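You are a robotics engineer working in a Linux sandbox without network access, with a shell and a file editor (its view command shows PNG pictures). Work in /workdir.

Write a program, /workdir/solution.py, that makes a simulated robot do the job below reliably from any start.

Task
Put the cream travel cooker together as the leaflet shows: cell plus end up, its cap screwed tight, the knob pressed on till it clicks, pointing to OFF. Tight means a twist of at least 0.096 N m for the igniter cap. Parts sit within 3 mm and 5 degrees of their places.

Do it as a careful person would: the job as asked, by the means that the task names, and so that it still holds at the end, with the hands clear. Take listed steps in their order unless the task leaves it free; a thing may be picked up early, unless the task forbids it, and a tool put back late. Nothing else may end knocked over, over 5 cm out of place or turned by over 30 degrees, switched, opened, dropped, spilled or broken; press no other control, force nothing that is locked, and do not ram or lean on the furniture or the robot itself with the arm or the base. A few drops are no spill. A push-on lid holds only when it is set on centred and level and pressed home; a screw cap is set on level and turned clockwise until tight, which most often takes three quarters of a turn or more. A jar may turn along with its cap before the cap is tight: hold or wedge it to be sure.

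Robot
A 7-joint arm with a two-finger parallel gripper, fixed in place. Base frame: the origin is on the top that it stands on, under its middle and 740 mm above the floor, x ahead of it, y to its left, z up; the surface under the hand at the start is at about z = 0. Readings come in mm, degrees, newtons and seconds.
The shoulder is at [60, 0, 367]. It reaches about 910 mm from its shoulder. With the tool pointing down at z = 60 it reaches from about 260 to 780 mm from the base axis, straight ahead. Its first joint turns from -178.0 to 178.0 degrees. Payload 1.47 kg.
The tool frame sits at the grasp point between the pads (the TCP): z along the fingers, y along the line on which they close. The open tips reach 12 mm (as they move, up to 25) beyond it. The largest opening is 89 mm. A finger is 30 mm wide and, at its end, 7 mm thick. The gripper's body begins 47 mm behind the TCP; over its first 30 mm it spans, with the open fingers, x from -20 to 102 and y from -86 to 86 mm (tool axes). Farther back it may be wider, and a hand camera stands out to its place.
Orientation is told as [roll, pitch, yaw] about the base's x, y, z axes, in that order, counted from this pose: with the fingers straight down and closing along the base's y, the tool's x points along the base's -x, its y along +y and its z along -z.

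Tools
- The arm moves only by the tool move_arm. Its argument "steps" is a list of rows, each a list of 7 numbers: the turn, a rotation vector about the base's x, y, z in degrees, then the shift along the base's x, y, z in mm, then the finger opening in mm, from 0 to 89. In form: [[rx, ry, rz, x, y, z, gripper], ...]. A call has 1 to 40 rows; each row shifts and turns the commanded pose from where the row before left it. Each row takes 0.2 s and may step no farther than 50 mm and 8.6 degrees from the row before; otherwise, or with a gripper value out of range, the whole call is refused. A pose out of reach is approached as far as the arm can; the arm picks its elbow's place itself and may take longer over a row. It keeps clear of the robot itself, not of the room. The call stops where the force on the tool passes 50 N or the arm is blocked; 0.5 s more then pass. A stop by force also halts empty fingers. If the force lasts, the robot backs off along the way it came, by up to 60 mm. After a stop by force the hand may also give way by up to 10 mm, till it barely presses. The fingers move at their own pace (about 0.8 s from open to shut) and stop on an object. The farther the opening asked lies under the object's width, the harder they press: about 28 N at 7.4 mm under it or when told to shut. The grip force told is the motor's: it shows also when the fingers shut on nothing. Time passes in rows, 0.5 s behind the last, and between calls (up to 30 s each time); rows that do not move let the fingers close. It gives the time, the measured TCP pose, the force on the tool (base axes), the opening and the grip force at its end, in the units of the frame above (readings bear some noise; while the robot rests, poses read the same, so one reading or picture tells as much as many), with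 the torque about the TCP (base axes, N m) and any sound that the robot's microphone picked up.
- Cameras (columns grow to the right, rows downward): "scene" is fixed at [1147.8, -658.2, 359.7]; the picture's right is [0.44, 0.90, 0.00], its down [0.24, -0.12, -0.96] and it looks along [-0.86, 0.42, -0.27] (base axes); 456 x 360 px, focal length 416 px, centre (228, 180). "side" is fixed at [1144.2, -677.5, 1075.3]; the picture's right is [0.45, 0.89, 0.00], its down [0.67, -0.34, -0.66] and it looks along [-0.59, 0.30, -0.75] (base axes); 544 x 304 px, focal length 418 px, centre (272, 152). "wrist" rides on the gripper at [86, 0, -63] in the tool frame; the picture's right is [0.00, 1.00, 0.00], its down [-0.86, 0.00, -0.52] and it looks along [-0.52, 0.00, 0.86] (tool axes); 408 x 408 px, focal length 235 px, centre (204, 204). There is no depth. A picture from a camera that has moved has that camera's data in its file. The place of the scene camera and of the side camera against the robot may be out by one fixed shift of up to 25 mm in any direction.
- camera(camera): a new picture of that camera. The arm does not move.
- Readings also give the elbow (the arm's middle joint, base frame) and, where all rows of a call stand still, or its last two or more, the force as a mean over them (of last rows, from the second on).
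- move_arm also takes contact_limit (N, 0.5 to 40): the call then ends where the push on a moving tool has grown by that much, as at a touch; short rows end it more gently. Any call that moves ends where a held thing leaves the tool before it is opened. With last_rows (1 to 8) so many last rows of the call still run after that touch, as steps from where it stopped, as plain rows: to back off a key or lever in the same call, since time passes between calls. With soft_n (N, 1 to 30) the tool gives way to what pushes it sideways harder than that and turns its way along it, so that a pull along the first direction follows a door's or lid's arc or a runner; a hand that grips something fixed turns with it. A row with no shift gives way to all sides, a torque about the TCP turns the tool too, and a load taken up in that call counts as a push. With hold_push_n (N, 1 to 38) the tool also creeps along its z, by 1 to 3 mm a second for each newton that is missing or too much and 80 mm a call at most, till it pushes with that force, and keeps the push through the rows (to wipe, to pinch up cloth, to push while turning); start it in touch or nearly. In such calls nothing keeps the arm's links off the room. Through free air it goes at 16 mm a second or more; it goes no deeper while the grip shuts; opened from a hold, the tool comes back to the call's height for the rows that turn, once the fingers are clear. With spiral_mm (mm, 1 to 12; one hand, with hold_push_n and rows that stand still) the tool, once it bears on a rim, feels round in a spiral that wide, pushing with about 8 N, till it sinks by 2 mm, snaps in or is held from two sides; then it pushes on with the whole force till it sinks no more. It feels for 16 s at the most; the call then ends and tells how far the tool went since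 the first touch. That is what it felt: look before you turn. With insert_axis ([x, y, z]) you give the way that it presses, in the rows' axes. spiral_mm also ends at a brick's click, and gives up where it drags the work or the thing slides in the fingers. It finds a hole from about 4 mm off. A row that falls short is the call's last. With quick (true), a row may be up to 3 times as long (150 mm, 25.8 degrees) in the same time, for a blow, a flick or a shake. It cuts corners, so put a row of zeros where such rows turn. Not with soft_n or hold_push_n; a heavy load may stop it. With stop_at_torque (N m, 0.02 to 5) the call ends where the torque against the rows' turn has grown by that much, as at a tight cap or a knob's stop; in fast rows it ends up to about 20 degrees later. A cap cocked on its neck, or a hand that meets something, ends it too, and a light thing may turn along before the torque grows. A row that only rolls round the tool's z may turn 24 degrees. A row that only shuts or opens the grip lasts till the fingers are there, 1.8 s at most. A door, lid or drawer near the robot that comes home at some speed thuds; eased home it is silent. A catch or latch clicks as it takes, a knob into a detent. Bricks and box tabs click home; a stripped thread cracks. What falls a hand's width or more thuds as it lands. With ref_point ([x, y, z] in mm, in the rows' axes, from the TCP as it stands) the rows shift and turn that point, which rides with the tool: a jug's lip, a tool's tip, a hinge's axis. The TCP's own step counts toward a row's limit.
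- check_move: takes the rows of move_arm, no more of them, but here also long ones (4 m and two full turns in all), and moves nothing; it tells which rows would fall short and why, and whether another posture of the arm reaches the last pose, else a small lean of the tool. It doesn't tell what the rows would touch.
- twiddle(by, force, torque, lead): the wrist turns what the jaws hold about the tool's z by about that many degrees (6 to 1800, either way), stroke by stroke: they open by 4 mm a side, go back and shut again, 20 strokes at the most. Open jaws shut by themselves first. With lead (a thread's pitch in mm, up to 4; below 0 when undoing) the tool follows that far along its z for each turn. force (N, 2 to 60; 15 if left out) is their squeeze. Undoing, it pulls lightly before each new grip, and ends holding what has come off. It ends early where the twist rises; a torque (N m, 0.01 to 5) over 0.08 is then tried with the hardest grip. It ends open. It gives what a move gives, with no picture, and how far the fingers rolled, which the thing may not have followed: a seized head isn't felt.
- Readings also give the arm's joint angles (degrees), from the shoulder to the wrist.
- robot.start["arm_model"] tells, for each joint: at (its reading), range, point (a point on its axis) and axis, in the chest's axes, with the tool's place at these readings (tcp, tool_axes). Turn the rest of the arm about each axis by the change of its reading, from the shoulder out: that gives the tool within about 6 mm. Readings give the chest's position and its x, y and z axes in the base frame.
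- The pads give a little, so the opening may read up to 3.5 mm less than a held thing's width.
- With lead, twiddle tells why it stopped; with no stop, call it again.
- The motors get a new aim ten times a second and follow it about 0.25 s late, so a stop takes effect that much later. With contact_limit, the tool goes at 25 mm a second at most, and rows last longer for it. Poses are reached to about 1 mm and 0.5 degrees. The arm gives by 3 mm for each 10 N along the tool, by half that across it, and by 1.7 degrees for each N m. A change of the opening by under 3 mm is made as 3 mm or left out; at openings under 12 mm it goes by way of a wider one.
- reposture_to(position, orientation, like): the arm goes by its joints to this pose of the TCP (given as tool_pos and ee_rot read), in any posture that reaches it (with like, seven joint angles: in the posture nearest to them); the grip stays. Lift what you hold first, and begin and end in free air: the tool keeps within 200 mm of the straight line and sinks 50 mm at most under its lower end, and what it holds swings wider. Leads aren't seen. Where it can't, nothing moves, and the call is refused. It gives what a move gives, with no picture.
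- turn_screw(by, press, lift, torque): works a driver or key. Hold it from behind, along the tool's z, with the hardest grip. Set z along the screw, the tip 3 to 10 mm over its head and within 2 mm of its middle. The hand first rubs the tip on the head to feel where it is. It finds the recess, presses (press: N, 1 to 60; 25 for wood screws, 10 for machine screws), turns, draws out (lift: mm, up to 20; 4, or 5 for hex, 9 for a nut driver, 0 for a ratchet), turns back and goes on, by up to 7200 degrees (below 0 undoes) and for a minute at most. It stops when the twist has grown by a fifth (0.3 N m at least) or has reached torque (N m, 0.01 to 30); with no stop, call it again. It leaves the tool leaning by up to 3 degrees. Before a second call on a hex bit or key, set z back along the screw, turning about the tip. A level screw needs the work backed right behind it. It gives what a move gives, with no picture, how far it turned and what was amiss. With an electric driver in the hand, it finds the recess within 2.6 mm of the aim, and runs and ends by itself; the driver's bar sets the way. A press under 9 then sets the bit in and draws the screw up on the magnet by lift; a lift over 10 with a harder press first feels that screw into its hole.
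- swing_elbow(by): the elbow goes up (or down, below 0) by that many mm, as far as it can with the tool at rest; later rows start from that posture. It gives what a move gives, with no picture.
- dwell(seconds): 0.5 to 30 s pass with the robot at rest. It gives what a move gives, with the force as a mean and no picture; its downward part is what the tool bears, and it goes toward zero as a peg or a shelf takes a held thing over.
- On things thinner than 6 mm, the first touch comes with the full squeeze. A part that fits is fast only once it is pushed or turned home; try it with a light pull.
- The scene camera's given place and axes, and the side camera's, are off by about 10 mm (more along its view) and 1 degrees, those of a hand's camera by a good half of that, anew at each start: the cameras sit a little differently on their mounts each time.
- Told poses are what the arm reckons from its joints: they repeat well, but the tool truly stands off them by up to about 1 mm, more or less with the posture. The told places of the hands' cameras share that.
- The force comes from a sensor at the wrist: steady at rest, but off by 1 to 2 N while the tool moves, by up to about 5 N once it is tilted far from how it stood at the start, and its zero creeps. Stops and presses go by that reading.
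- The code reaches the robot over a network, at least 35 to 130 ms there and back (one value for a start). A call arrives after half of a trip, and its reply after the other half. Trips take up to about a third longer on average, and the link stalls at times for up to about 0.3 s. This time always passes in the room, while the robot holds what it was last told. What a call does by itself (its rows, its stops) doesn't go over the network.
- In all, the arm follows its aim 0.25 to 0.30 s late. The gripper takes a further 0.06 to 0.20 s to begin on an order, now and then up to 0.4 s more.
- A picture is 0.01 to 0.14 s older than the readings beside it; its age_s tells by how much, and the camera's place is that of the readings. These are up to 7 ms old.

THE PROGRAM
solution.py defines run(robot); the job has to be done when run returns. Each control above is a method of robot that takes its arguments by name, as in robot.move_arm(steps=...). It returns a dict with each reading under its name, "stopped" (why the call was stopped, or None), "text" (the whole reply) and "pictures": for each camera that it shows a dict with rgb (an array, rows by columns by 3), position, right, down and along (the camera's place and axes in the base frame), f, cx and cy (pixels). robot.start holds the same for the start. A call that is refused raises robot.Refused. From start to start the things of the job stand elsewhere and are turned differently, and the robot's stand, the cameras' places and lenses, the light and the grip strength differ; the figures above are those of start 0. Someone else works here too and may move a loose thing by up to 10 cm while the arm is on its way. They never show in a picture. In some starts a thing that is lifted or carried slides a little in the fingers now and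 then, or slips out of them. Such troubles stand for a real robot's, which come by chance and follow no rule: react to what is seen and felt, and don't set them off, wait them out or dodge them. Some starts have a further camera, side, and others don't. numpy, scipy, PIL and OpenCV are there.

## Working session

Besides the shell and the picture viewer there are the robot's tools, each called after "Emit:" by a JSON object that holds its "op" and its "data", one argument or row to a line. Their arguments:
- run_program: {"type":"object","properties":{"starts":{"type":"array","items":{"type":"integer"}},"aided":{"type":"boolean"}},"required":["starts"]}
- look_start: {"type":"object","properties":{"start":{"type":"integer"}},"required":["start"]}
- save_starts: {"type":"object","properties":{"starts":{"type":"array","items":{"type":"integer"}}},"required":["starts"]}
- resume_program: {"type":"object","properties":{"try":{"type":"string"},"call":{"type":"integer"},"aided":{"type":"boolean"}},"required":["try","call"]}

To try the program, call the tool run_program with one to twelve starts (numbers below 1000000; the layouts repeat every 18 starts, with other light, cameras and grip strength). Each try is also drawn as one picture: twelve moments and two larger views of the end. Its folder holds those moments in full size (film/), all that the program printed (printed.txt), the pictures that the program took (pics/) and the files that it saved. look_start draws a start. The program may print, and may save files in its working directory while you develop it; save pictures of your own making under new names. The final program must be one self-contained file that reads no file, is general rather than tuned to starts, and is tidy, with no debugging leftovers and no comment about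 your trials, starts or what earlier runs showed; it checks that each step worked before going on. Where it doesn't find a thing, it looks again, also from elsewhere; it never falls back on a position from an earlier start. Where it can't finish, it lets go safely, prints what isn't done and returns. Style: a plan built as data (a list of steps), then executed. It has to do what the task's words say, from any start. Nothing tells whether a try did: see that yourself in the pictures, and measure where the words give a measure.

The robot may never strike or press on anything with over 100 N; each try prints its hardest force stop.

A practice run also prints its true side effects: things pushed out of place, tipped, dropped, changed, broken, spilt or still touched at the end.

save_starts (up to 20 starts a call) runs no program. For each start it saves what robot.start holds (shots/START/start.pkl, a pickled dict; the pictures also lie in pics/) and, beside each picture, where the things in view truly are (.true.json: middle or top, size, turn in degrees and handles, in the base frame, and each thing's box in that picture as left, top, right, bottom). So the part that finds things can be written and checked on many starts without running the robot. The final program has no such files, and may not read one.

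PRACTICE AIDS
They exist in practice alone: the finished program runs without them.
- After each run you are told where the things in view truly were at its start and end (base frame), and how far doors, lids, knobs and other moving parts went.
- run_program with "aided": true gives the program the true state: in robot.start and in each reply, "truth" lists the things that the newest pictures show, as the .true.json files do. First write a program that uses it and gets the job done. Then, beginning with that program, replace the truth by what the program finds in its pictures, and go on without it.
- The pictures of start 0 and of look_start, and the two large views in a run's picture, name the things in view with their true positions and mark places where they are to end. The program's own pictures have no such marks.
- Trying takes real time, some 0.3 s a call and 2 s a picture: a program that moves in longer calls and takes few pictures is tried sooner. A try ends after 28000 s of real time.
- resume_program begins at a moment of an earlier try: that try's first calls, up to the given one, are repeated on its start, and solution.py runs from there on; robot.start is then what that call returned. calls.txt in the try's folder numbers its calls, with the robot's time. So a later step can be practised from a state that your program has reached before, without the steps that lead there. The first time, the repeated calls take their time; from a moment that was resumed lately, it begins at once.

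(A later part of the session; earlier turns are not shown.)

```bash
cd /workdir && ls && cat dev/build.sh && wc -l dev/*.py
```

```text
dev
pics
runs
shots
solution.py
start0
cd /workdir; cat dev/p[0-9]_*.py dev/debug.py > solution.py; python3 -c "import solution"; rm -rf __pycache__
    41 dev/debug.py
    70 dev/dims.py
    24 dev/drops.py
    22 dev/gather.py
    11 dev/judge.py
    51 dev/lib0.py
    10 dev/mont.py
    63 dev/off.py
   247 dev/p1_geom.py
    87 dev/p2_shapes.py
   357 dev/p3_vision.py
   211 dev/p4_arm.py
   151 dev/p5_parts.py
   563 dev/p6_job.py
    24 dev/rough.py
    25 dev/scan.py
    40 dev/x1.py
  1997 total
```

```bash
cd /workdir && cat dev/p1_geom.py dev/p2_shapes.py
```

```text
"""Puts the travel cooker together: bowl, burner, crown, trivet, cell, cap and knob.

Things are found by matching their shapes to pictures of the hand camera, whose mount is first
calibrated on the cooker. Lengths are in mm and angles in degrees; a pose is a 4 x 4 matrix.
"""
from contextlib import suppress
from dataclasses import dataclass
from functools import cache, cached_property
from itertools import product
from operator import itemgetter

import cv2
import numpy as np
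from scipy.spatial.transform import Rotation

# ---------------------------------------------------------------- poses

UP = np.array([0.0, 0.0, 1.0])


def shift(x=0.0, y=0.0, z=0.0):
    pose = np.eye(4)
    pose[:3, 3] = x, y, z
    return pose


def turn(x=0.0, y=0.0, z=0.0):
    """The pose that turns by a rotation vector."""
    pose = np.eye(4)
    pose[:3, :3] = cv2.Rodrigues(np.radians([x, y, z]).astype(float))[0]
    return pose


def inverse(pose):
    back = np.eye(4)
    back[:3, :3] = pose[:3, :3].T
    back[:3, 3] = -pose[:3, 3] @ pose[:3, :3]
    return back


def carry(pose, points):
    return np.asarray(points) @ pose[:3, :3].T + pose[:3, 3]


def place(pose):
    return pose[:3, 3].copy()


def put(pose, point):
    """The same attitude at another place."""
    return shift(*(point - place(pose))) @ pose


def turn_between(first, second):
    return Rotation.from_matrix(second[:3, :3] @ first[:3, :3].T).as_rotvec(degrees=True)


def wrap(angle, period=360.0):
    return (angle + period / 2) % period - period / 2


def bearing(vector):
    return float(np.degrees(np.arctan2(vector[1], vector[0])))


def heading(angle):
    return np.array([np.cos(np.radians(angle)), np.sin(np.radians(angle)), 0.0])


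def yaw_of(pose):
    return bearing(pose[:3, 0])


def tilt_of(pose):
    return float(np.degrees(np.arccos(np.clip(pose[2, 2], -1, 1))))


def length(vector):
    return float(np.linalg.norm(vector))


def spaced(size, step):
    """Evenly spread fractions of a stretch, about a step apart."""
    count = max(1, int(round(size / step)))
    return (np.arange(count) + 0.5) / count


def ramp(value, low, high):
    return np.clip((value - low) / (high - low), 0, 1)


# ---------------------------------------------------------------- solids

class Lathe:
    """A body of revolution. Its profile of (radius, height) runs outward, up and back in."""

    def __init__(self, profile, paint, at=(0, 0)):
        self.profile = np.array(profile, float)
        self.sides = list(zip(self.profile[:-1], self.profile[1:]))
        self.paint = paint
        self.at = np.array([at[0], at[1], 0.0])

    def _ring(self, radius, height, step):
        round_trip = 2 * np.pi * radius
        angle = 2 * np.pi * spaced(round_trip, min(step, round_trip / 6))
        outward = np.stack([np.cos(angle), np.sin(angle), 0 * angle], 1)
        return self.at + radius * outward + height * UP, outward[:, [1, 0, 2]] * [-1, 1, 0]

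    def edges(self, eye, step):
        """Points and directions along the rims, and along the contours that the eye sees."""
        found = [self._ring(r, z, step) for r, z in np.unique(self.profile, axis=0) if r > 0]
        eye = eye - self.at
        for (r0, z0), (r1, z1) in self.sides:
            if z1 - z0 < 2:
                continue
            cosine = (r0 + (r1 - r0) * (eye[2] - z0) / (z1 - z0)) / max(length(eye[:2]), 1e-6)
            for sign in (-1, 1) if abs(cosine) < 1 else ():
                outward = heading(bearing(eye) + sign * np.degrees(np.arccos(cosine)))
                run = (r1 - r0) * outward + (z1 - z0) * UP
                points = self.at + (r0 + 0.02) * outward + z0 * UP + np.outer(spaced(length(run), step), run)
                found.append((points, np.tile(run / length(run), (len(points), 1))))
        return found

    def skin(self, step):
        """Points spread over the surface."""
        return np.vstack([self._ring(*(a + part * (b - a)), step)[0]
                          for a, b in self.sides for part in spaced(length(b - a), step)])

    def hides(self, points, eye):
        start, way = points - self.at, eye - points
        way = way / np.linalg.norm(way, axis=1, keepdims=True)
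        hidden = np.zeros(len(points), bool)
        with np.errstate(divide="ignore", invalid="ignore"):
            for (r0, z0), (r1, z1) in self.sides:
                if z0 == z1:
                    far = (z0 - start[:, 2]) / way[:, 2]
                    radius = np.hypot(start[:, 0] + far * way[:, 0], start[:, 1] + far * way[:, 1])
                    hidden |= (far > 0.3) & (radius > min(r0, r1)) & (radius < max(r0, r1))
                    continue
                slope = (r1 - r0) / (z1 - z0)
                radius, growth = r0 + slope * (start[:, 2] - z0), slope * way[:, 2]
                a = way[:, 0] ** 2 + way[:, 1] ** 2 - growth ** 2
                b = start[:, 0] * way[:, 0] + start[:, 1] * way[:, 1] - radius * growth
                root = np.sqrt(b * b - a * (start[:, 0] ** 2 + start[:, 1] ** 2 - radius ** 2))
                for far in ((root - b) / a, (-root - b) / a):
                    height = start[:, 2] + far * way[:, 2]
                    hidden |= (far > 0.3) & (height > min(z0, z1)) & (height < max(z0, z1))
        return hidden

    def distance(self, points):
        """How far the points are from the surface; below zero inside."""
        local = points - self.at
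        radius, height = np.hypot(local[:, 0], local[:, 1]), local[:, 2]
        nearest, inside = np.full(len(points), np.inf), np.zeros(len(points), bool)
        for (r0, z0), (r1, z1) in self.sides:
            dr, dz = r1 - r0, z1 - z0
            part = np.clip(((radius - r0) * dr + (height - z0) * dz) / (dr * dr + dz * dz), 0, 1)
            nearest = np.minimum(nearest, np.hypot(radius - r0 - part * dr, height - z0 - part * dz))
            if dz:
                inside ^= ((height >= z0) != (height >= z1)) & (radius < r0 + dr * (height - z0) / dz)
        return np.where(inside, -nearest, nearest)


class Block:
    """A box of the given size around the origin of a pose."""

    def __init__(self, pose, size, paint):
        self.pose, self.back = pose, inverse(pose)
        self.half = np.array(size, float) / 2
        self.paint = paint

    def _ticks(self, axis, step):
        return (2 * spaced(2 * self.half[axis], step) - 1) * self.half[axis]

    def edges(self, eye, step):
        """Points and directions along the edges that bound the box as the eye sees it."""
        eye, found = carry(self.back, eye), []
        for axis, first, second in product(range(3), (-1, 1), (-1, 1)):
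            i, j = (axis + 1) % 3, (axis + 2) % 3
            if (first * eye[i] > self.half[i]) == (second * eye[j] > self.half[j]):
                continue
            points = np.outer(self._ticks(axis, step), np.eye(3)[axis])
            points[:, i], points[:, j] = first * self.half[i], second * self.half[j]
            found.append((carry(self.pose, points), np.tile(self.pose[:3, axis], (len(points), 1))))
        return found

    def skin(self, step):
        faces = [product(*[(-self.half[i], self.half[i]) if i == axis else self._ticks(i, step)
                           for i in range(3)]) for axis in range(3)]
        return carry(self.pose, [point for face in faces for point in face])

    def hides(self, points, eye):
        start = carry(self.back, points)
        way = carry(self.back, eye) - start + 1e-9
        low, high = (0.05 - self.half - start) / way, (self.half - 0.05 - start) / way
        enter, leave = np.minimum(low, high).max(1), np.maximum(low, high).min(1)
        return (enter < leave) & (leave > 0) & (enter < 1)

    def distance(self, points):
        beyond = np.abs(carry(self.back, points)) - self.half
        return np.linalg.norm(np.maximum(beyond, 0), axis=1) + np.minimum(beyond.max(1), 0)


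class Shape:
    """A thing's solids. The rough ones help to find it, but are not measured on."""

    def __init__(self, exact, rough=()):
        self.exact = list(exact)
        self.solids = self.exact + list(rough)
        self.cloud = np.vstack([solid.skin(6) for solid in self.solids])
        self.middle = (self.cloud.min(0) + self.cloud.max(0)) / 2
        self.radius = float(np.linalg.norm(self.cloud - self.middle, axis=1).max())

    def hides(self, points, eye):
        return np.any([solid.hides(points, eye) for solid in self.solids], axis=0)

    def distance(self, points):
        return np.min([solid.distance(points) for solid in self.solids], axis=0)

    def edges(self, eye, step, rough=False):
        found = [edge for solid in (self.solids if rough else self.exact) for edge in solid.edges(eye, step)]
        points, ways = (np.vstack(column) for column in zip(*found))
        seen = ~self.hides(points, eye)
        return points[seen], ways[seen]

    def patches(self, eye):
        """The surface points that the eye sees, by their paint."""
        return {paint: points[~self.hides(points, eye)] for paint, points in self.samples.items()}

    def grounded(self, pose):
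        """The same attitude, with the middle over the origin and the lowest point at height zero."""
        return shift(*-carry(pose, self.middle)[:2], -carry(pose, self.fine_cloud)[:, 2].min()) @ pose

    @cached_property
    def fine_cloud(self):
        return np.vstack([solid.skin(self.radius / 25) for solid in self.solids])

    @cached_property
    def samples(self):
        """A scatter of surface points for each paint."""
        found = {}
        for solid in self.solids:
            found.setdefault(solid.paint, []).append(solid.skin(self.radius / 20))
        return {paint: np.random.default_rng(0).permutation(np.vstack(points))[:120]
                for paint, points in found.items()}


# ---------------------------------------------------------------- the things

DECK, WELL_FLOOR = 70.0, 54.0
TUBE, STEM = (129.0, 55.0), (129.0, -58.0)
TUBE_TOP, STEM_TOP, JET_TOP, RIM_TOP = 77.5, 83.6, 80.0, 75.0
TRAY_FLOOR, HOLDER_FLOOR = 4.0, 4.0
PRONGS = (45, 135, 225, 315)

RIM = Lathe([(75.7, DECK), (73.4, RIM_TOP), (63, RIM_TOP), (63, DECK)], "steel")
JET = Lathe([(8.9, 66), (8.9, 76.8), (7.1, JET_TOP), (0, JET_TOP)], "brass")
HOB = Shape([RIM, JET, Lathe([(61, DECK), (25, DECK)], "cream")])
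COOKER = Shape(
    [RIM, JET,
     Lathe([(11.15, DECK), (11.15, TUBE_TOP), (7.7, TUBE_TOP), (7.7, DECK)], "black", TUBE),
     Lathe([(2.9, DECK), (2.9, STEM_TOP), (0, STEM_TOP)], "brass", STEM)],
    [Block(shift(33, 0, 40.3), (258.4, 208.2, 55.2), "cream")])
BOWL = Shape([Lathe([(19.9, 0), (59.4, 0), (59.9, 34), (58.6, 34), (57.4, 2), (19.9, 2), (19.9, 0)], "steel")])
BURNER = Shape([Lathe([(9.3, 0), (17.8, 0), (17.8, 30), (28, 30), (28, 46), (23, 46), (22.2, 38.2),
                       (9.3, 38.2), (9.3, 0)], "steel")])
CROWN = Shape([Lathe([(0, 0), (21, 0), (21, 7), (29, 7), (29, 16.3), (25, 20), (0, 20)], "polished")])
TRIVET = Shape([Lathe([(77.2, 0), (84, 0), (84, 7.5), (77.2, 7.5), (77.2, 0)], "black")]
               + [Block(turn(z=prong) @ shift(81, 0, 34.5), (9, 5, 55), "black") for prong in PRONGS]
               + [Block(turn(z=prong) @ shift(61.6, 0, 56.8), (47.6, 5, 10.4), "black") for prong in PRONGS])
CELL = Shape([Lathe([(0, 0), (7.2, 0), (7.2, 35.8)], "green"),
              Lathe([(7.2, 35.8), (7, 49), (2.5, 49), (2.5, 50.3), (0, 50.3)], "copper")])
HOLDER = Shape([Lathe([(0, -4), (19, -4), (19, -1), (11.9, 18), (8.4, 18), (8.4, 0), (0, 0)], "black")])
CELL_IN_HOLDER = Shape(CELL.solids + HOLDER.solids)
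CAP = Shape([Lathe([(0, 21), (12, 21), (12, 0), (15.3, 0), (14.5, 24), (0, 24)], "black"),
             Lathe([(6.6, 24), (6.6, 25), (0, 25)], "red")])
KNOB_TOP = 22.3
KNOB = Shape([Lathe([(0, 0), (19, 0), (19, 8), (17, 8), (16, 20.7), (14.6, KNOB_TOP), (0, KNOB_TOP)], "red")])
TRAY = Shape([Block(shift(z=7.5), (245, 245, 7), "blue")])
TRAY_RIM = Shape([Block(turn(z=side) @ shift(119, 0, 5.5), (12, 250, 11), "blue") for side in range(0, 360, 90)])
LEAFLET = Shape([Block(turn(x=-30) @ shift(0, 0, 151.5), (420, 2, 303), "print")])
LEAFLET_BULK = Shape([Block(LEAFLET.solids[0].pose, (420, 18, 303), "print")])  # thick enough to hide its drawings
STAND = Shape([Block(shift(-35, 0, 50), (340, 350, 100), "black"),
               Lathe([(0, 100), (65, 100), (65, 420), (0, 420)], "cream", (60, 0))])

# ---------------------------------------------------------------- the hand

OPEN = 89.0
FINGER_HALF = 15.0
DOWN = np.diag([-1.0, 1.0, -1.0, 1.0])


def fingertip(gap):
    """How far the tips reach beyond the TCP: the fingers swing on links as they close."""
    return float(np.sqrt(55.0 ** 2 - (gap / 2 - 9) ** 2)) - 30


def finger_blocks(gap):
    tip = fingertip(gap)
    return [block for side in (-1, 1) for block in (
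        Block(shift(0, side * (gap / 2 + 4), tip - 30), (32, 9, 62), "black"),
        Block(shift(0, side * (gap / 2 + 8), tip - 45), (30, 16, 44), "black"),
        Block(shift(0, side * (gap / 2 + 18), tip - 65), (36, 40, 30), "black"))]


@cache
def fingers(gap):
    return Shape(finger_blocks(gap))


@cache
def finger_points(gap):
    blocks = finger_blocks(gap)
    return np.vstack([finger_corners(gap)] + [block.skin(8) for block in blocks[::3]]
                     + [block.skin(18) for block in blocks])


def finger_corners(gap):
    return np.array(list(product((-FINGER_HALF, FINGER_HALF), (-gap / 2 - 7, gap / 2 + 7), [fingertip(gap)])))


def box_points(*spans):
    """A lattice that fills a box, corners included."""
    return list(product(*(np.linspace(low, high, int((high - low) / 25) + 2) for low, high in spans)))


PALM_POINTS = np.vstack([
    box_points((-20, 20), (-86, 86), (-107, -47)),      # the gripper's body
    box_points((-40, 40), (-55, 55), (-190, -77)),      # its motor
    box_points((35, 103), (-20, 20), (-107, -47)),      # the camera
    box_points((-78, -38), (-20, 20), (-140, -90)),     # the cable's plug
    box_points((-70, 70), (-70, 70), (-300, -190))])    # the arm's wrist
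```

```bash
cd /workdir && cat dev/p3_vision.py
```

```text
# ---------------------------------------------------------------- seeing

DIRECTIONS = 12
CREAM = np.array([202.0, 200.0, 182.0])
FIXED = 1e-3
FLAT = (9, 9, FIXED, FIXED, FIXED, 5)
FREE = (9, 9, 9, 15, 15, 15)


class Mount:
    """How the hand camera truly sits, against its told place, and the gains that take out its colour cast."""

    def __init__(self, gains=(1, 1, 1)):
        self.offset, self.gains = np.eye(4), np.array(gains, float)


def paint_maps(image):
    """For each paint, how well every pixel fits it."""
    red, green, blue = np.moveaxis(image, 2, 0)
    value = image.max(2) + 10
    light = value / np.percentile(value, 70)
    warm, ruddy, yellow = (red - blue) / value, (red - green) / value, (green - blue) / value
    glare = 0.75 * ramp(np.minimum(red, green) / image.max(), 0.85, 0.93) * ramp(light, 1, 1.15)
    brass = ramp(np.minimum(warm, yellow), 0.24, 0.36)
    paper = ramp(light, 0.5, 0.65) * ramp(np.abs(warm), 0.2, 0.13)
    marks = ramp(cv2.morphologyEx(light, cv2.MORPH_GRADIENT, np.ones((3, 3))), 0.15, 0.3)
    return {
        "red": ramp(ruddy, 0.2, 0.35) * ramp(yellow, 0.2, 0.1),
        "brass": np.maximum(brass, glare),
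        "polished": np.maximum(2 * brass, glare),  # half of it may mirror its surroundings
        "copper": np.maximum(ramp(warm, 0.1, 0.3), glare),
        "green": ramp(np.minimum(-ruddy, yellow), 0.03, 0.15),
        "blue": ramp(-warm, 0.08, 0.18) * ramp(light, 0.2, 0.35),
        "black": ramp(light, 0.65, 0.45) * ramp(warm, 0.3, 0.15),
        "steel": ramp(warm, 0.16, 0.08) * ramp(light, 0.2, 0.35),
        "cream": ramp(light, 0.5, 0.7) * ramp(warm, -0.1, -0.03) * ramp(ruddy, 0.14, 0.09),
        "print": ramp(cv2.blur(paper, (31, 31)), 0.15, 0.4) * ramp(cv2.blur(marks, (31, 31)), 0.04, 0.15),
    }


def edge_maps(image):
    """For each direction, how clearly an edge lies across it at every pixel."""
    gx, gy = cv2.Sobel(image, -1, 1, 0) / 8, cv2.Sobel(image, -1, 0, 1) / 8
    xx, xy, yy = (cv2.GaussianBlur(p.sum(2), (0, 0), 0.6) for p in (gx * gx, gx * gy, gy * gy))
    contrast = np.hypot(xx - yy, 2 * xy) / (0.04 * (cv2.blur(image.mean(2), (5, 5)) + 50)) ** 2
    normal = np.arctan2(2 * xy, xx - yy) / 2
    return [(contrast / (1 + contrast) * np.cos(normal - k * np.pi / DIRECTIONS) ** 12).astype(np.float32)
            for k in range(DIRECTIONS)]


class View:
    """A picture of the hand camera. `near` lists the shapes and poses of what rides with the hand."""

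    def __init__(self, picture, mount, near):
        balanced = np.minimum(picture["rgb"] * mount.gains, np.max(picture["rgb"]))
        self.image = cv2.GaussianBlur(balanced.astype(np.float32), (0, 0), 0.6)
        self.told = np.eye(4)
        self.told[:3] = np.transpose([picture[key] for key in ("right", "down", "along", "position")])
        self.focal = float(picture["f"])
        self.centre = np.array([picture["cx"], picture["cy"]]) - 0.5
        self.size = np.array(self.image.shape[1::-1])
        self.mount, self.near = mount, list(near)

    @property
    def camera(self):
        return self.told @ self.mount.offset

    @cached_property
    def paints(self):
        return paint_maps(self.image)

    @cached_property
    def edges(self):
        return np.array(edge_maps(self.image))

    @cached_property
    def wide_edges(self):
        return np.array([cv2.blur(cv2.dilate(layer, np.ones((3, 3))), (3, 3)) for layer in self.edges])

    @cached_property
    def clear(self):
        """The pixels that look past the hand."""
        pixels = np.stack(np.meshgrid(*(np.arange(2, size, 4) for size in self.size)), -1)
        rays = np.c_[(pixels.reshape(-1, 2) - self.centre) / self.focal, np.ones(pixels[..., 0].size)]
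        hidden = self.hidden(carry(self.camera, 400 * rays), self.near).reshape(pixels.shape[:2])
        clear = cv2.resize(hidden.astype(np.float32), tuple(self.size)) < 0.01
        clear[[0, -1]] = clear[:, [0, -1]] = False
        return clear

    def project(self, points):
        local = carry(inverse(self.camera), points)
        return self.focal * local[..., :2] / np.maximum(local[..., 2:], 1) + self.centre

    def cells(self, points):
        """Rows and columns of the pixels at which points lie, held to the picture's border."""
        pixels = np.clip(np.rint(self.project(points)), 0, self.size - 1).astype(int)
        return pixels[..., 1], pixels[..., 0]

    def sample(self, pixels):
        return cv2.remap(self.image, pixels.astype(np.float32), None, cv2.INTER_CUBIC)

    def pixel_size(self, point):
        return length(point - place(self.camera)) / self.focal

    def hidden(self, points, things):
        hidden = np.zeros(len(points), bool)
        for shape, pose in things:
            local, eye = (carry(inverse(pose), spots) for spots in (points, place(self.camera)))
            aside = np.linalg.norm(np.cross(local - eye, shape.middle - eye), axis=1)
            close = aside < (shape.radius + 4) * np.linalg.norm(local - eye, axis=1)
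            if close.any():
                hidden[close] |= shape.hides(local[close], eye)
        return hidden

    def shows(self, points, others):
        pixels = self.project(points)
        return ((pixels > 5) & (pixels < self.size - 6)).all(1) & ~self.hidden(points, self.near + list(others))

    def outline(self, shape, pose, pixels_apart, rough):
        """A shape's edge points in the base frame, and their normals in the picture."""
        step = pixels_apart * self.pixel_size(carry(pose, shape.middle))
        points, ways = shape.edges(carry(inverse(pose), place(self.camera)), step, rough)
        along = self.project(carry(pose, points + 0.1 * ways)) - self.project(carry(pose, points))
        along /= np.maximum(np.linalg.norm(along, axis=1, keepdims=True), 1e-9)
        return carry(pose, points), along[:, ::-1] * [1, -1]

    def patches(self, shape, pose):
        found = shape.patches(carry(inverse(pose), place(self.camera)))
        return {paint: carry(pose, points) for paint, points in found.items()}

    def match(self, shape, pose, others, reach):
        """Looks for an edge within reach of each outline point.

        Gives the points, how their pixels move along the normal as they shift, the misses and weights.
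        """
        points, normals = self.outline(shape, pose, 3, rough=False)
        shown = self.shows(points, others)
        points, normals = points[shown], normals[shown]
        if not len(points):
            return points, points, np.zeros(0), np.zeros(0)
        offsets = np.arange(-reach - 1, reach + 1.01, 0.5)
        across = self.project(points)[:, None] + offsets[:, None] * normals[:, None]
        along = (normals[:, ::-1] * [1, -1])[:, None]
        profile = np.mean([self.sample(across + side * along) for side in (-1, 0, 1)], axis=0)
        slope = np.linalg.norm(profile[:, 2:] - profile[:, :-2], axis=2)
        before, here, after, offsets = slope[:, :-2], slope[:, 1:-1], slope[:, 2:], offsets[2:-2]
        strength = np.where((here > before) & (here >= after) & (here > 5), here / (here + 15), 0)
        best = np.arange(len(points)), np.argmax(strength * np.exp(-1.5 * (offsets / reach) ** 2), axis=1)
        bend = np.minimum(before[best] - 2 * here[best] + after[best], -1e-6)
        miss = offsets[best[1]] + np.clip(0.25 * (before[best] - after[best]) / bend, -0.25, 0.25)
        local = carry(inverse(self.camera), points)
        pull = np.c_[normals, -(normals * local[:, :2]).sum(1) / local[:, 2]] * self.focal / local[:, 2:]
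        return points, pull @ self.camera[:3, :3].T, miss, strength[best] / (1 + (3 * miss / reach) ** 2)

    def likeness(self, shape, pose, others=()):
        """How well the picture bears out a shape at a pose, from 0 to 1."""
        points, normals = self.outline(shape, pose, 3, rough=True)
        shown = self.shows(points, others)
        edges = self.edges[(direction_of(normals[shown]), *self.cells(points[shown]))]
        paints = [self.paints[paint][self.cells(patch[self.shows(patch, others)])]
                  for paint, patch in self.patches(shape, pose).items()]
        paints = [min(values.mean(), 1) for values in paints if len(values) > 5] or [0]
        return float(edges.sum() / max(len(edges), 0.25 * len(points), 1) * np.mean(paints))

    def scores(self, shape, pose, shifts, others):
        """A quick and lenient likeness of the shape at the pose, for each of many small shifts."""

        def mean_over(maps, points, among, *layers):
            cells = self.cells(points + among[:, None])
            clear = self.clear[cells]
            count = np.maximum(clear.sum(1), max(0.5 * len(points), 1))
            return np.minimum((maps[(*layers, *cells)] * clear).sum(1) / count, 1)

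        patches = {paint: patch[~self.hidden(patch, others)] for paint, patch in self.patches(shape, pose).items()}
        score = np.mean([mean_over(self.paints[paint], patch, shifts)
                         for paint, patch in patches.items() if len(patch) > 5] or [np.zeros(len(shifts))], axis=0)
        likely = score > 0.25
        if likely.any():
            apart = max(3, shape.radius / self.pixel_size(carry(pose, shape.middle)) / 7)
            points, normals = self.outline(shape, pose, apart, rough=True)
            shown = ~self.hidden(points, others)
            score[likely] *= mean_over(self.wide_edges, points[shown], shifts[likely], direction_of(normals[shown]))
        return score * likely


def direction_of(normals):
    return np.rint(np.arctan2(normals[:, 1], normals[:, 0]) * DIRECTIONS / np.pi).astype(int) % DIRECTIONS


def grid(spans, step):
    """Offsets that fill a box of the given half sizes."""
    ticks = [step * np.arange(-int(span / step), int(span / step) + 1) for span in spans]
    return np.stack(np.meshgrid(*ticks), -1).reshape(-1, 3)


def search(views, shape, poses, offsets, others=(), keep=3):
    """Tries the shape at every pose shifted by every offset; gives the best few that lie apart."""
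    pixel = views[0].pixel_size(carry(poses[0], shape.middle))
    tiles = np.unique(np.rint(offsets / (70 * pixel)), axis=0, return_inverse=True)[1].ravel()
    found = []
    for pose, tile in product(poses, range(tiles.max() + 1)):
        shifts = offsets[tiles == tile]
        pose, shifts = shift(*shifts.mean(0)) @ pose, shifts - shifts.mean(0)
        score = np.mean([view.scores(shape, pose, shifts, others) for view in views], axis=0)
        if score.any():
            found.append((score.max(), shift(*shifts[score.argmax()]) @ pose))
    best, marks = [], shape.cloud[::len(shape.cloud) // 8]
    for _, pose in sorted(found, key=lambda entry: -entry[0]):
        if all(np.abs(carry(pose, marks) - carry(other, marks)).max() > 4 * pixel for other in best):
            best.append(pose)
        if len(best) == keep:
            break
    return best


def nudged(pose, pivot, change):
    """A pose shifted, and turned about a pivot."""
    return shift(*(pivot + change[:3])) @ turn(*change[3:]) @ shift(*-pivot) @ pose


def leverage(points, pull, pivot):
    return np.c_[pull, np.radians(np.cross(points - pivot, pull))]


def fit(views, shape, pose, slack, others=(), frame=None, reaches=(4, 3, 2, 1.5, 1.5)):
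    """Draws a shape onto its edges. Slack is how far it may shift along a frame's axes and turn about them."""
    frame = shift(*carry(pose, shape.middle)) if frame is None else frame
    basis, pivot = np.kron(np.eye(2), frame[:3, :3]), place(frame)
    stiffness, moved = 1 / np.square(slack), np.zeros(6)
    for reach in reaches:
        normal, gradient = np.diag(stiffness), -stiffness * moved
        for view in views:
            points, pull, miss, weight = view.match(shape, pose, others, reach)
            rates = leverage(points, pull, pivot) @ basis
            normal = normal + rates.T @ (rates * weight[:, None])
            gradient = gradient + rates.T @ (weight * miss)
        step = np.linalg.solve(normal, gradient)
        pose, moved = nudged(pose, pivot, basis @ step), moved + step
    return pose


def best_fit(views, shape, poses, slack, others=(), **options):
    """Fits from each of the poses; gives the result that the views bear out best, and its likeness."""
    fitted = [fit(views, shape, pose, slack, others, **options) for pose in poses]
    return max(((pose, np.mean([view.likeness(shape, pose, others) for view in views])) for pose in fitted),
               key=lambda entry: entry[1], default=(np.eye(4), 0.0))


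def spot(view, shape, poses, span, others=(), keep=3):
    """Searches within a span of the poses, on their level; gives the best pose and its likeness."""
    offsets = grid((span, span, 0), 2 * view.pixel_size(carry(poses[0], shape.middle)))
    return best_fit([view], shape, search([view], shape, poses, offsets, others, keep), FLAT, others)


def spun(pose, yaws):
    return [pose @ turn(z=yaw) for yaw in yaws]


def attitudes(most_tilt, spins):
    """Ways in which a thing may lie, about 15 degrees apart."""
    return [turn(z=360 * way) @ turn(y=tilt) @ turn(z=spin) for tilt in range(0, most_tilt + 1, 15)
            for way in spaced(360 * np.sin(np.radians(tilt)), 15) for spin in spins]


def spot_fallen(views, shape, ways, around, others):
    """Finds a thing that lies any way round near a point, or flat farther off; gives pose and likeness."""

    def possible(pose):
        """It is sunk neither into the table nor, below the well, into anything else."""
        points = carry(pose, shape.cloud)
        low = points[points[:, 2] < WELL_FLOOR]
        return points[:, 2].min() > -3 and all((other.distance(carry(inverse(at), low)) > -7).all()
                                               for other, at in others)

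    def best_of(starts):
        fitted = [fit(views, shape, start, FREE, others) for start in starts]
        return best_fit(views, shape, filter(possible, fitted), FREE, others)

    first, poses = views[0], []
    flat = [way for way in ways if round(tilt_of(way)) % 90 == 0]
    for level, (span, likely) in product((2, DECK / 2, DECK), ((110, ways), (300, flat))):
        lying = [shift(around[0], around[1], level) @ shape.grounded(way) for way in likely]
        offsets = grid((span, span, 0), 2.5 * first.pixel_size(place(lying[0])))
        for pose in search([first], shape, lying, offsets, others, keep=6):
            ray = carry(pose, shape.middle) - place(first.camera)
            poses += search(views[1:], shape, [pose], np.outer(np.arange(-25, 40, 1.5), ray / ray[2]), others, keep=1)
    best = best_of(poses)[0]
    turned = [shift(*carry(best, shape.middle)) @ way @ shift(*-shape.middle) for way in ways]
    best = best_of([best] + search(views, shape, turned, grid((15, 15, 8), 2.5), others, keep=14))[0]
    return best_of(spun(best, range(-6, 7, 3)))


def calibrate(views, mount, cooker):
    """Finds the camera's mount and the cooker's pose together, from views all around the cooker."""
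    seen = []
    for view in views:
        offsets = grid((24, 24, 20), 2.5 * view.pixel_size(carry(cooker, DECK * UP)))
        seen.append(best_fit([view], COOKER, search([view], COOKER, [cooker], offsets), (9, 9, 9, 0.5, 0.5, 3))[0])
    system = np.vstack([np.c_[-view.camera[:3, :3], np.eye(3)[:, :2]] for view in views])
    guess = np.linalg.lstsq(system, np.concatenate([place(pose) for pose in seen]), rcond=None)[0]
    mount.offset = mount.offset @ shift(*guess[:3])
    cooker = shift(*guess[3:]) @ turn(z=bearing(sum(pose[:3, 0] for pose in seen)))
    stiffness = np.diag(1 / np.square([9, 9, 0.02, FIXED, FIXED, 3, 9, 9, 9, 1, 1, 1]))
    for reach in (6, 5, 4, 3, 3, 2, 2, 1.5, 1.5, 1.5):
        normal, gradient = stiffness, np.zeros(12)
        for view in views:
            points, pull, miss, weight = view.match(COOKER, cooker, (), reach)
            rates = np.c_[leverage(points, pull, place(cooker)),
                          -leverage(points, pull, place(view.camera)) @ np.kron(np.eye(2), view.camera[:3, :3])]
            normal = normal + rates.T @ (rates * weight[:, None])
            gradient = gradient + rates.T @ (weight * miss)
        step = np.linalg.solve(normal, gradient)
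        cooker = nudged(cooker, place(cooker), step[:6])
        mount.offset = mount.offset @ shift(*step[6:9]) @ turn(*step[9:])
    return cooker


def white_balance(views, cooker):
    """The gains that make the cooker's deck look cream, where it is neither printed on nor overexposed."""
    deck = carry(cooker, grid((30, 90, 0), 5) + (118, 0, DECK))
    colours = np.vstack([CREAM] + [view.image[view.cells(deck[view.shows(deck, ())])] for view in views])
    colours = colours[(colours.max(1) > 110) & (colours.max(1) < 240)]
    gains = views[0].mount.gains * np.median(CREAM * colours[:, 1:2] / np.maximum(colours, 1), axis=0)
    return gains / gains.min()


def spot_cooker(view):
    """Finds the hob from high up, then the way the cooker is turned about it. Most of it has to be in sight."""
    start = shift(*place(view.camera)[:2])
    step = 2 * view.pixel_size(carry(start, DECK * UP))
    found = [spot(view, COOKER, spun(hob, range(0, 360, 3)), 1.8 * step)
             for hob in search([view], HOB, [start], grid((450, 450, 0), step))]
    return max((entry for entry in found if view.shows(carry(entry[0], COOKER.cloud), ()).mean() > 0.7),
               key=itemgetter(1), default=(start, 0.0))


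def aim_pointer(view, knob):
    """Turns the knob's pose about its axis so that its y runs along the white pointer; None if unseen."""

    def whiteness(points):
        return view.sample(view.project(carry(knob, points + KNOB_TOP * UP)))[..., 1:].mean(2)

    spokes = whiteness(np.array([[radius * heading(angle) for radius in range(6, 13)] for angle in range(360)])).mean(1)
    ridge = spokes - np.maximum(np.roll(spokes, 25), np.roll(spokes, -25))
    if ridge.max() < 15:
        return None
    knob = knob @ turn(z=int(ridge.argmax()) - 90)
    across, along = np.arange(-4.5, 4.51, 0.25), np.arange(3.5, 12.51, 0.5)
    for _ in range(3):
        bar = whiteness(np.stack(np.meshgrid(across, along, 0), -1)[:, :, 0])
        low = np.maximum(bar[:, :1], bar[:, -1:])
        bar = ramp((bar - low) / (bar.max(1, keepdims=True) - low + 1), 0.2, 0.8) + 1e-6
        slope = np.polyfit(along, bar @ across / bar.sum(1), 1)[0]
        knob = knob @ turn(z=-np.degrees(np.arctan(slope)))
    return knob
```

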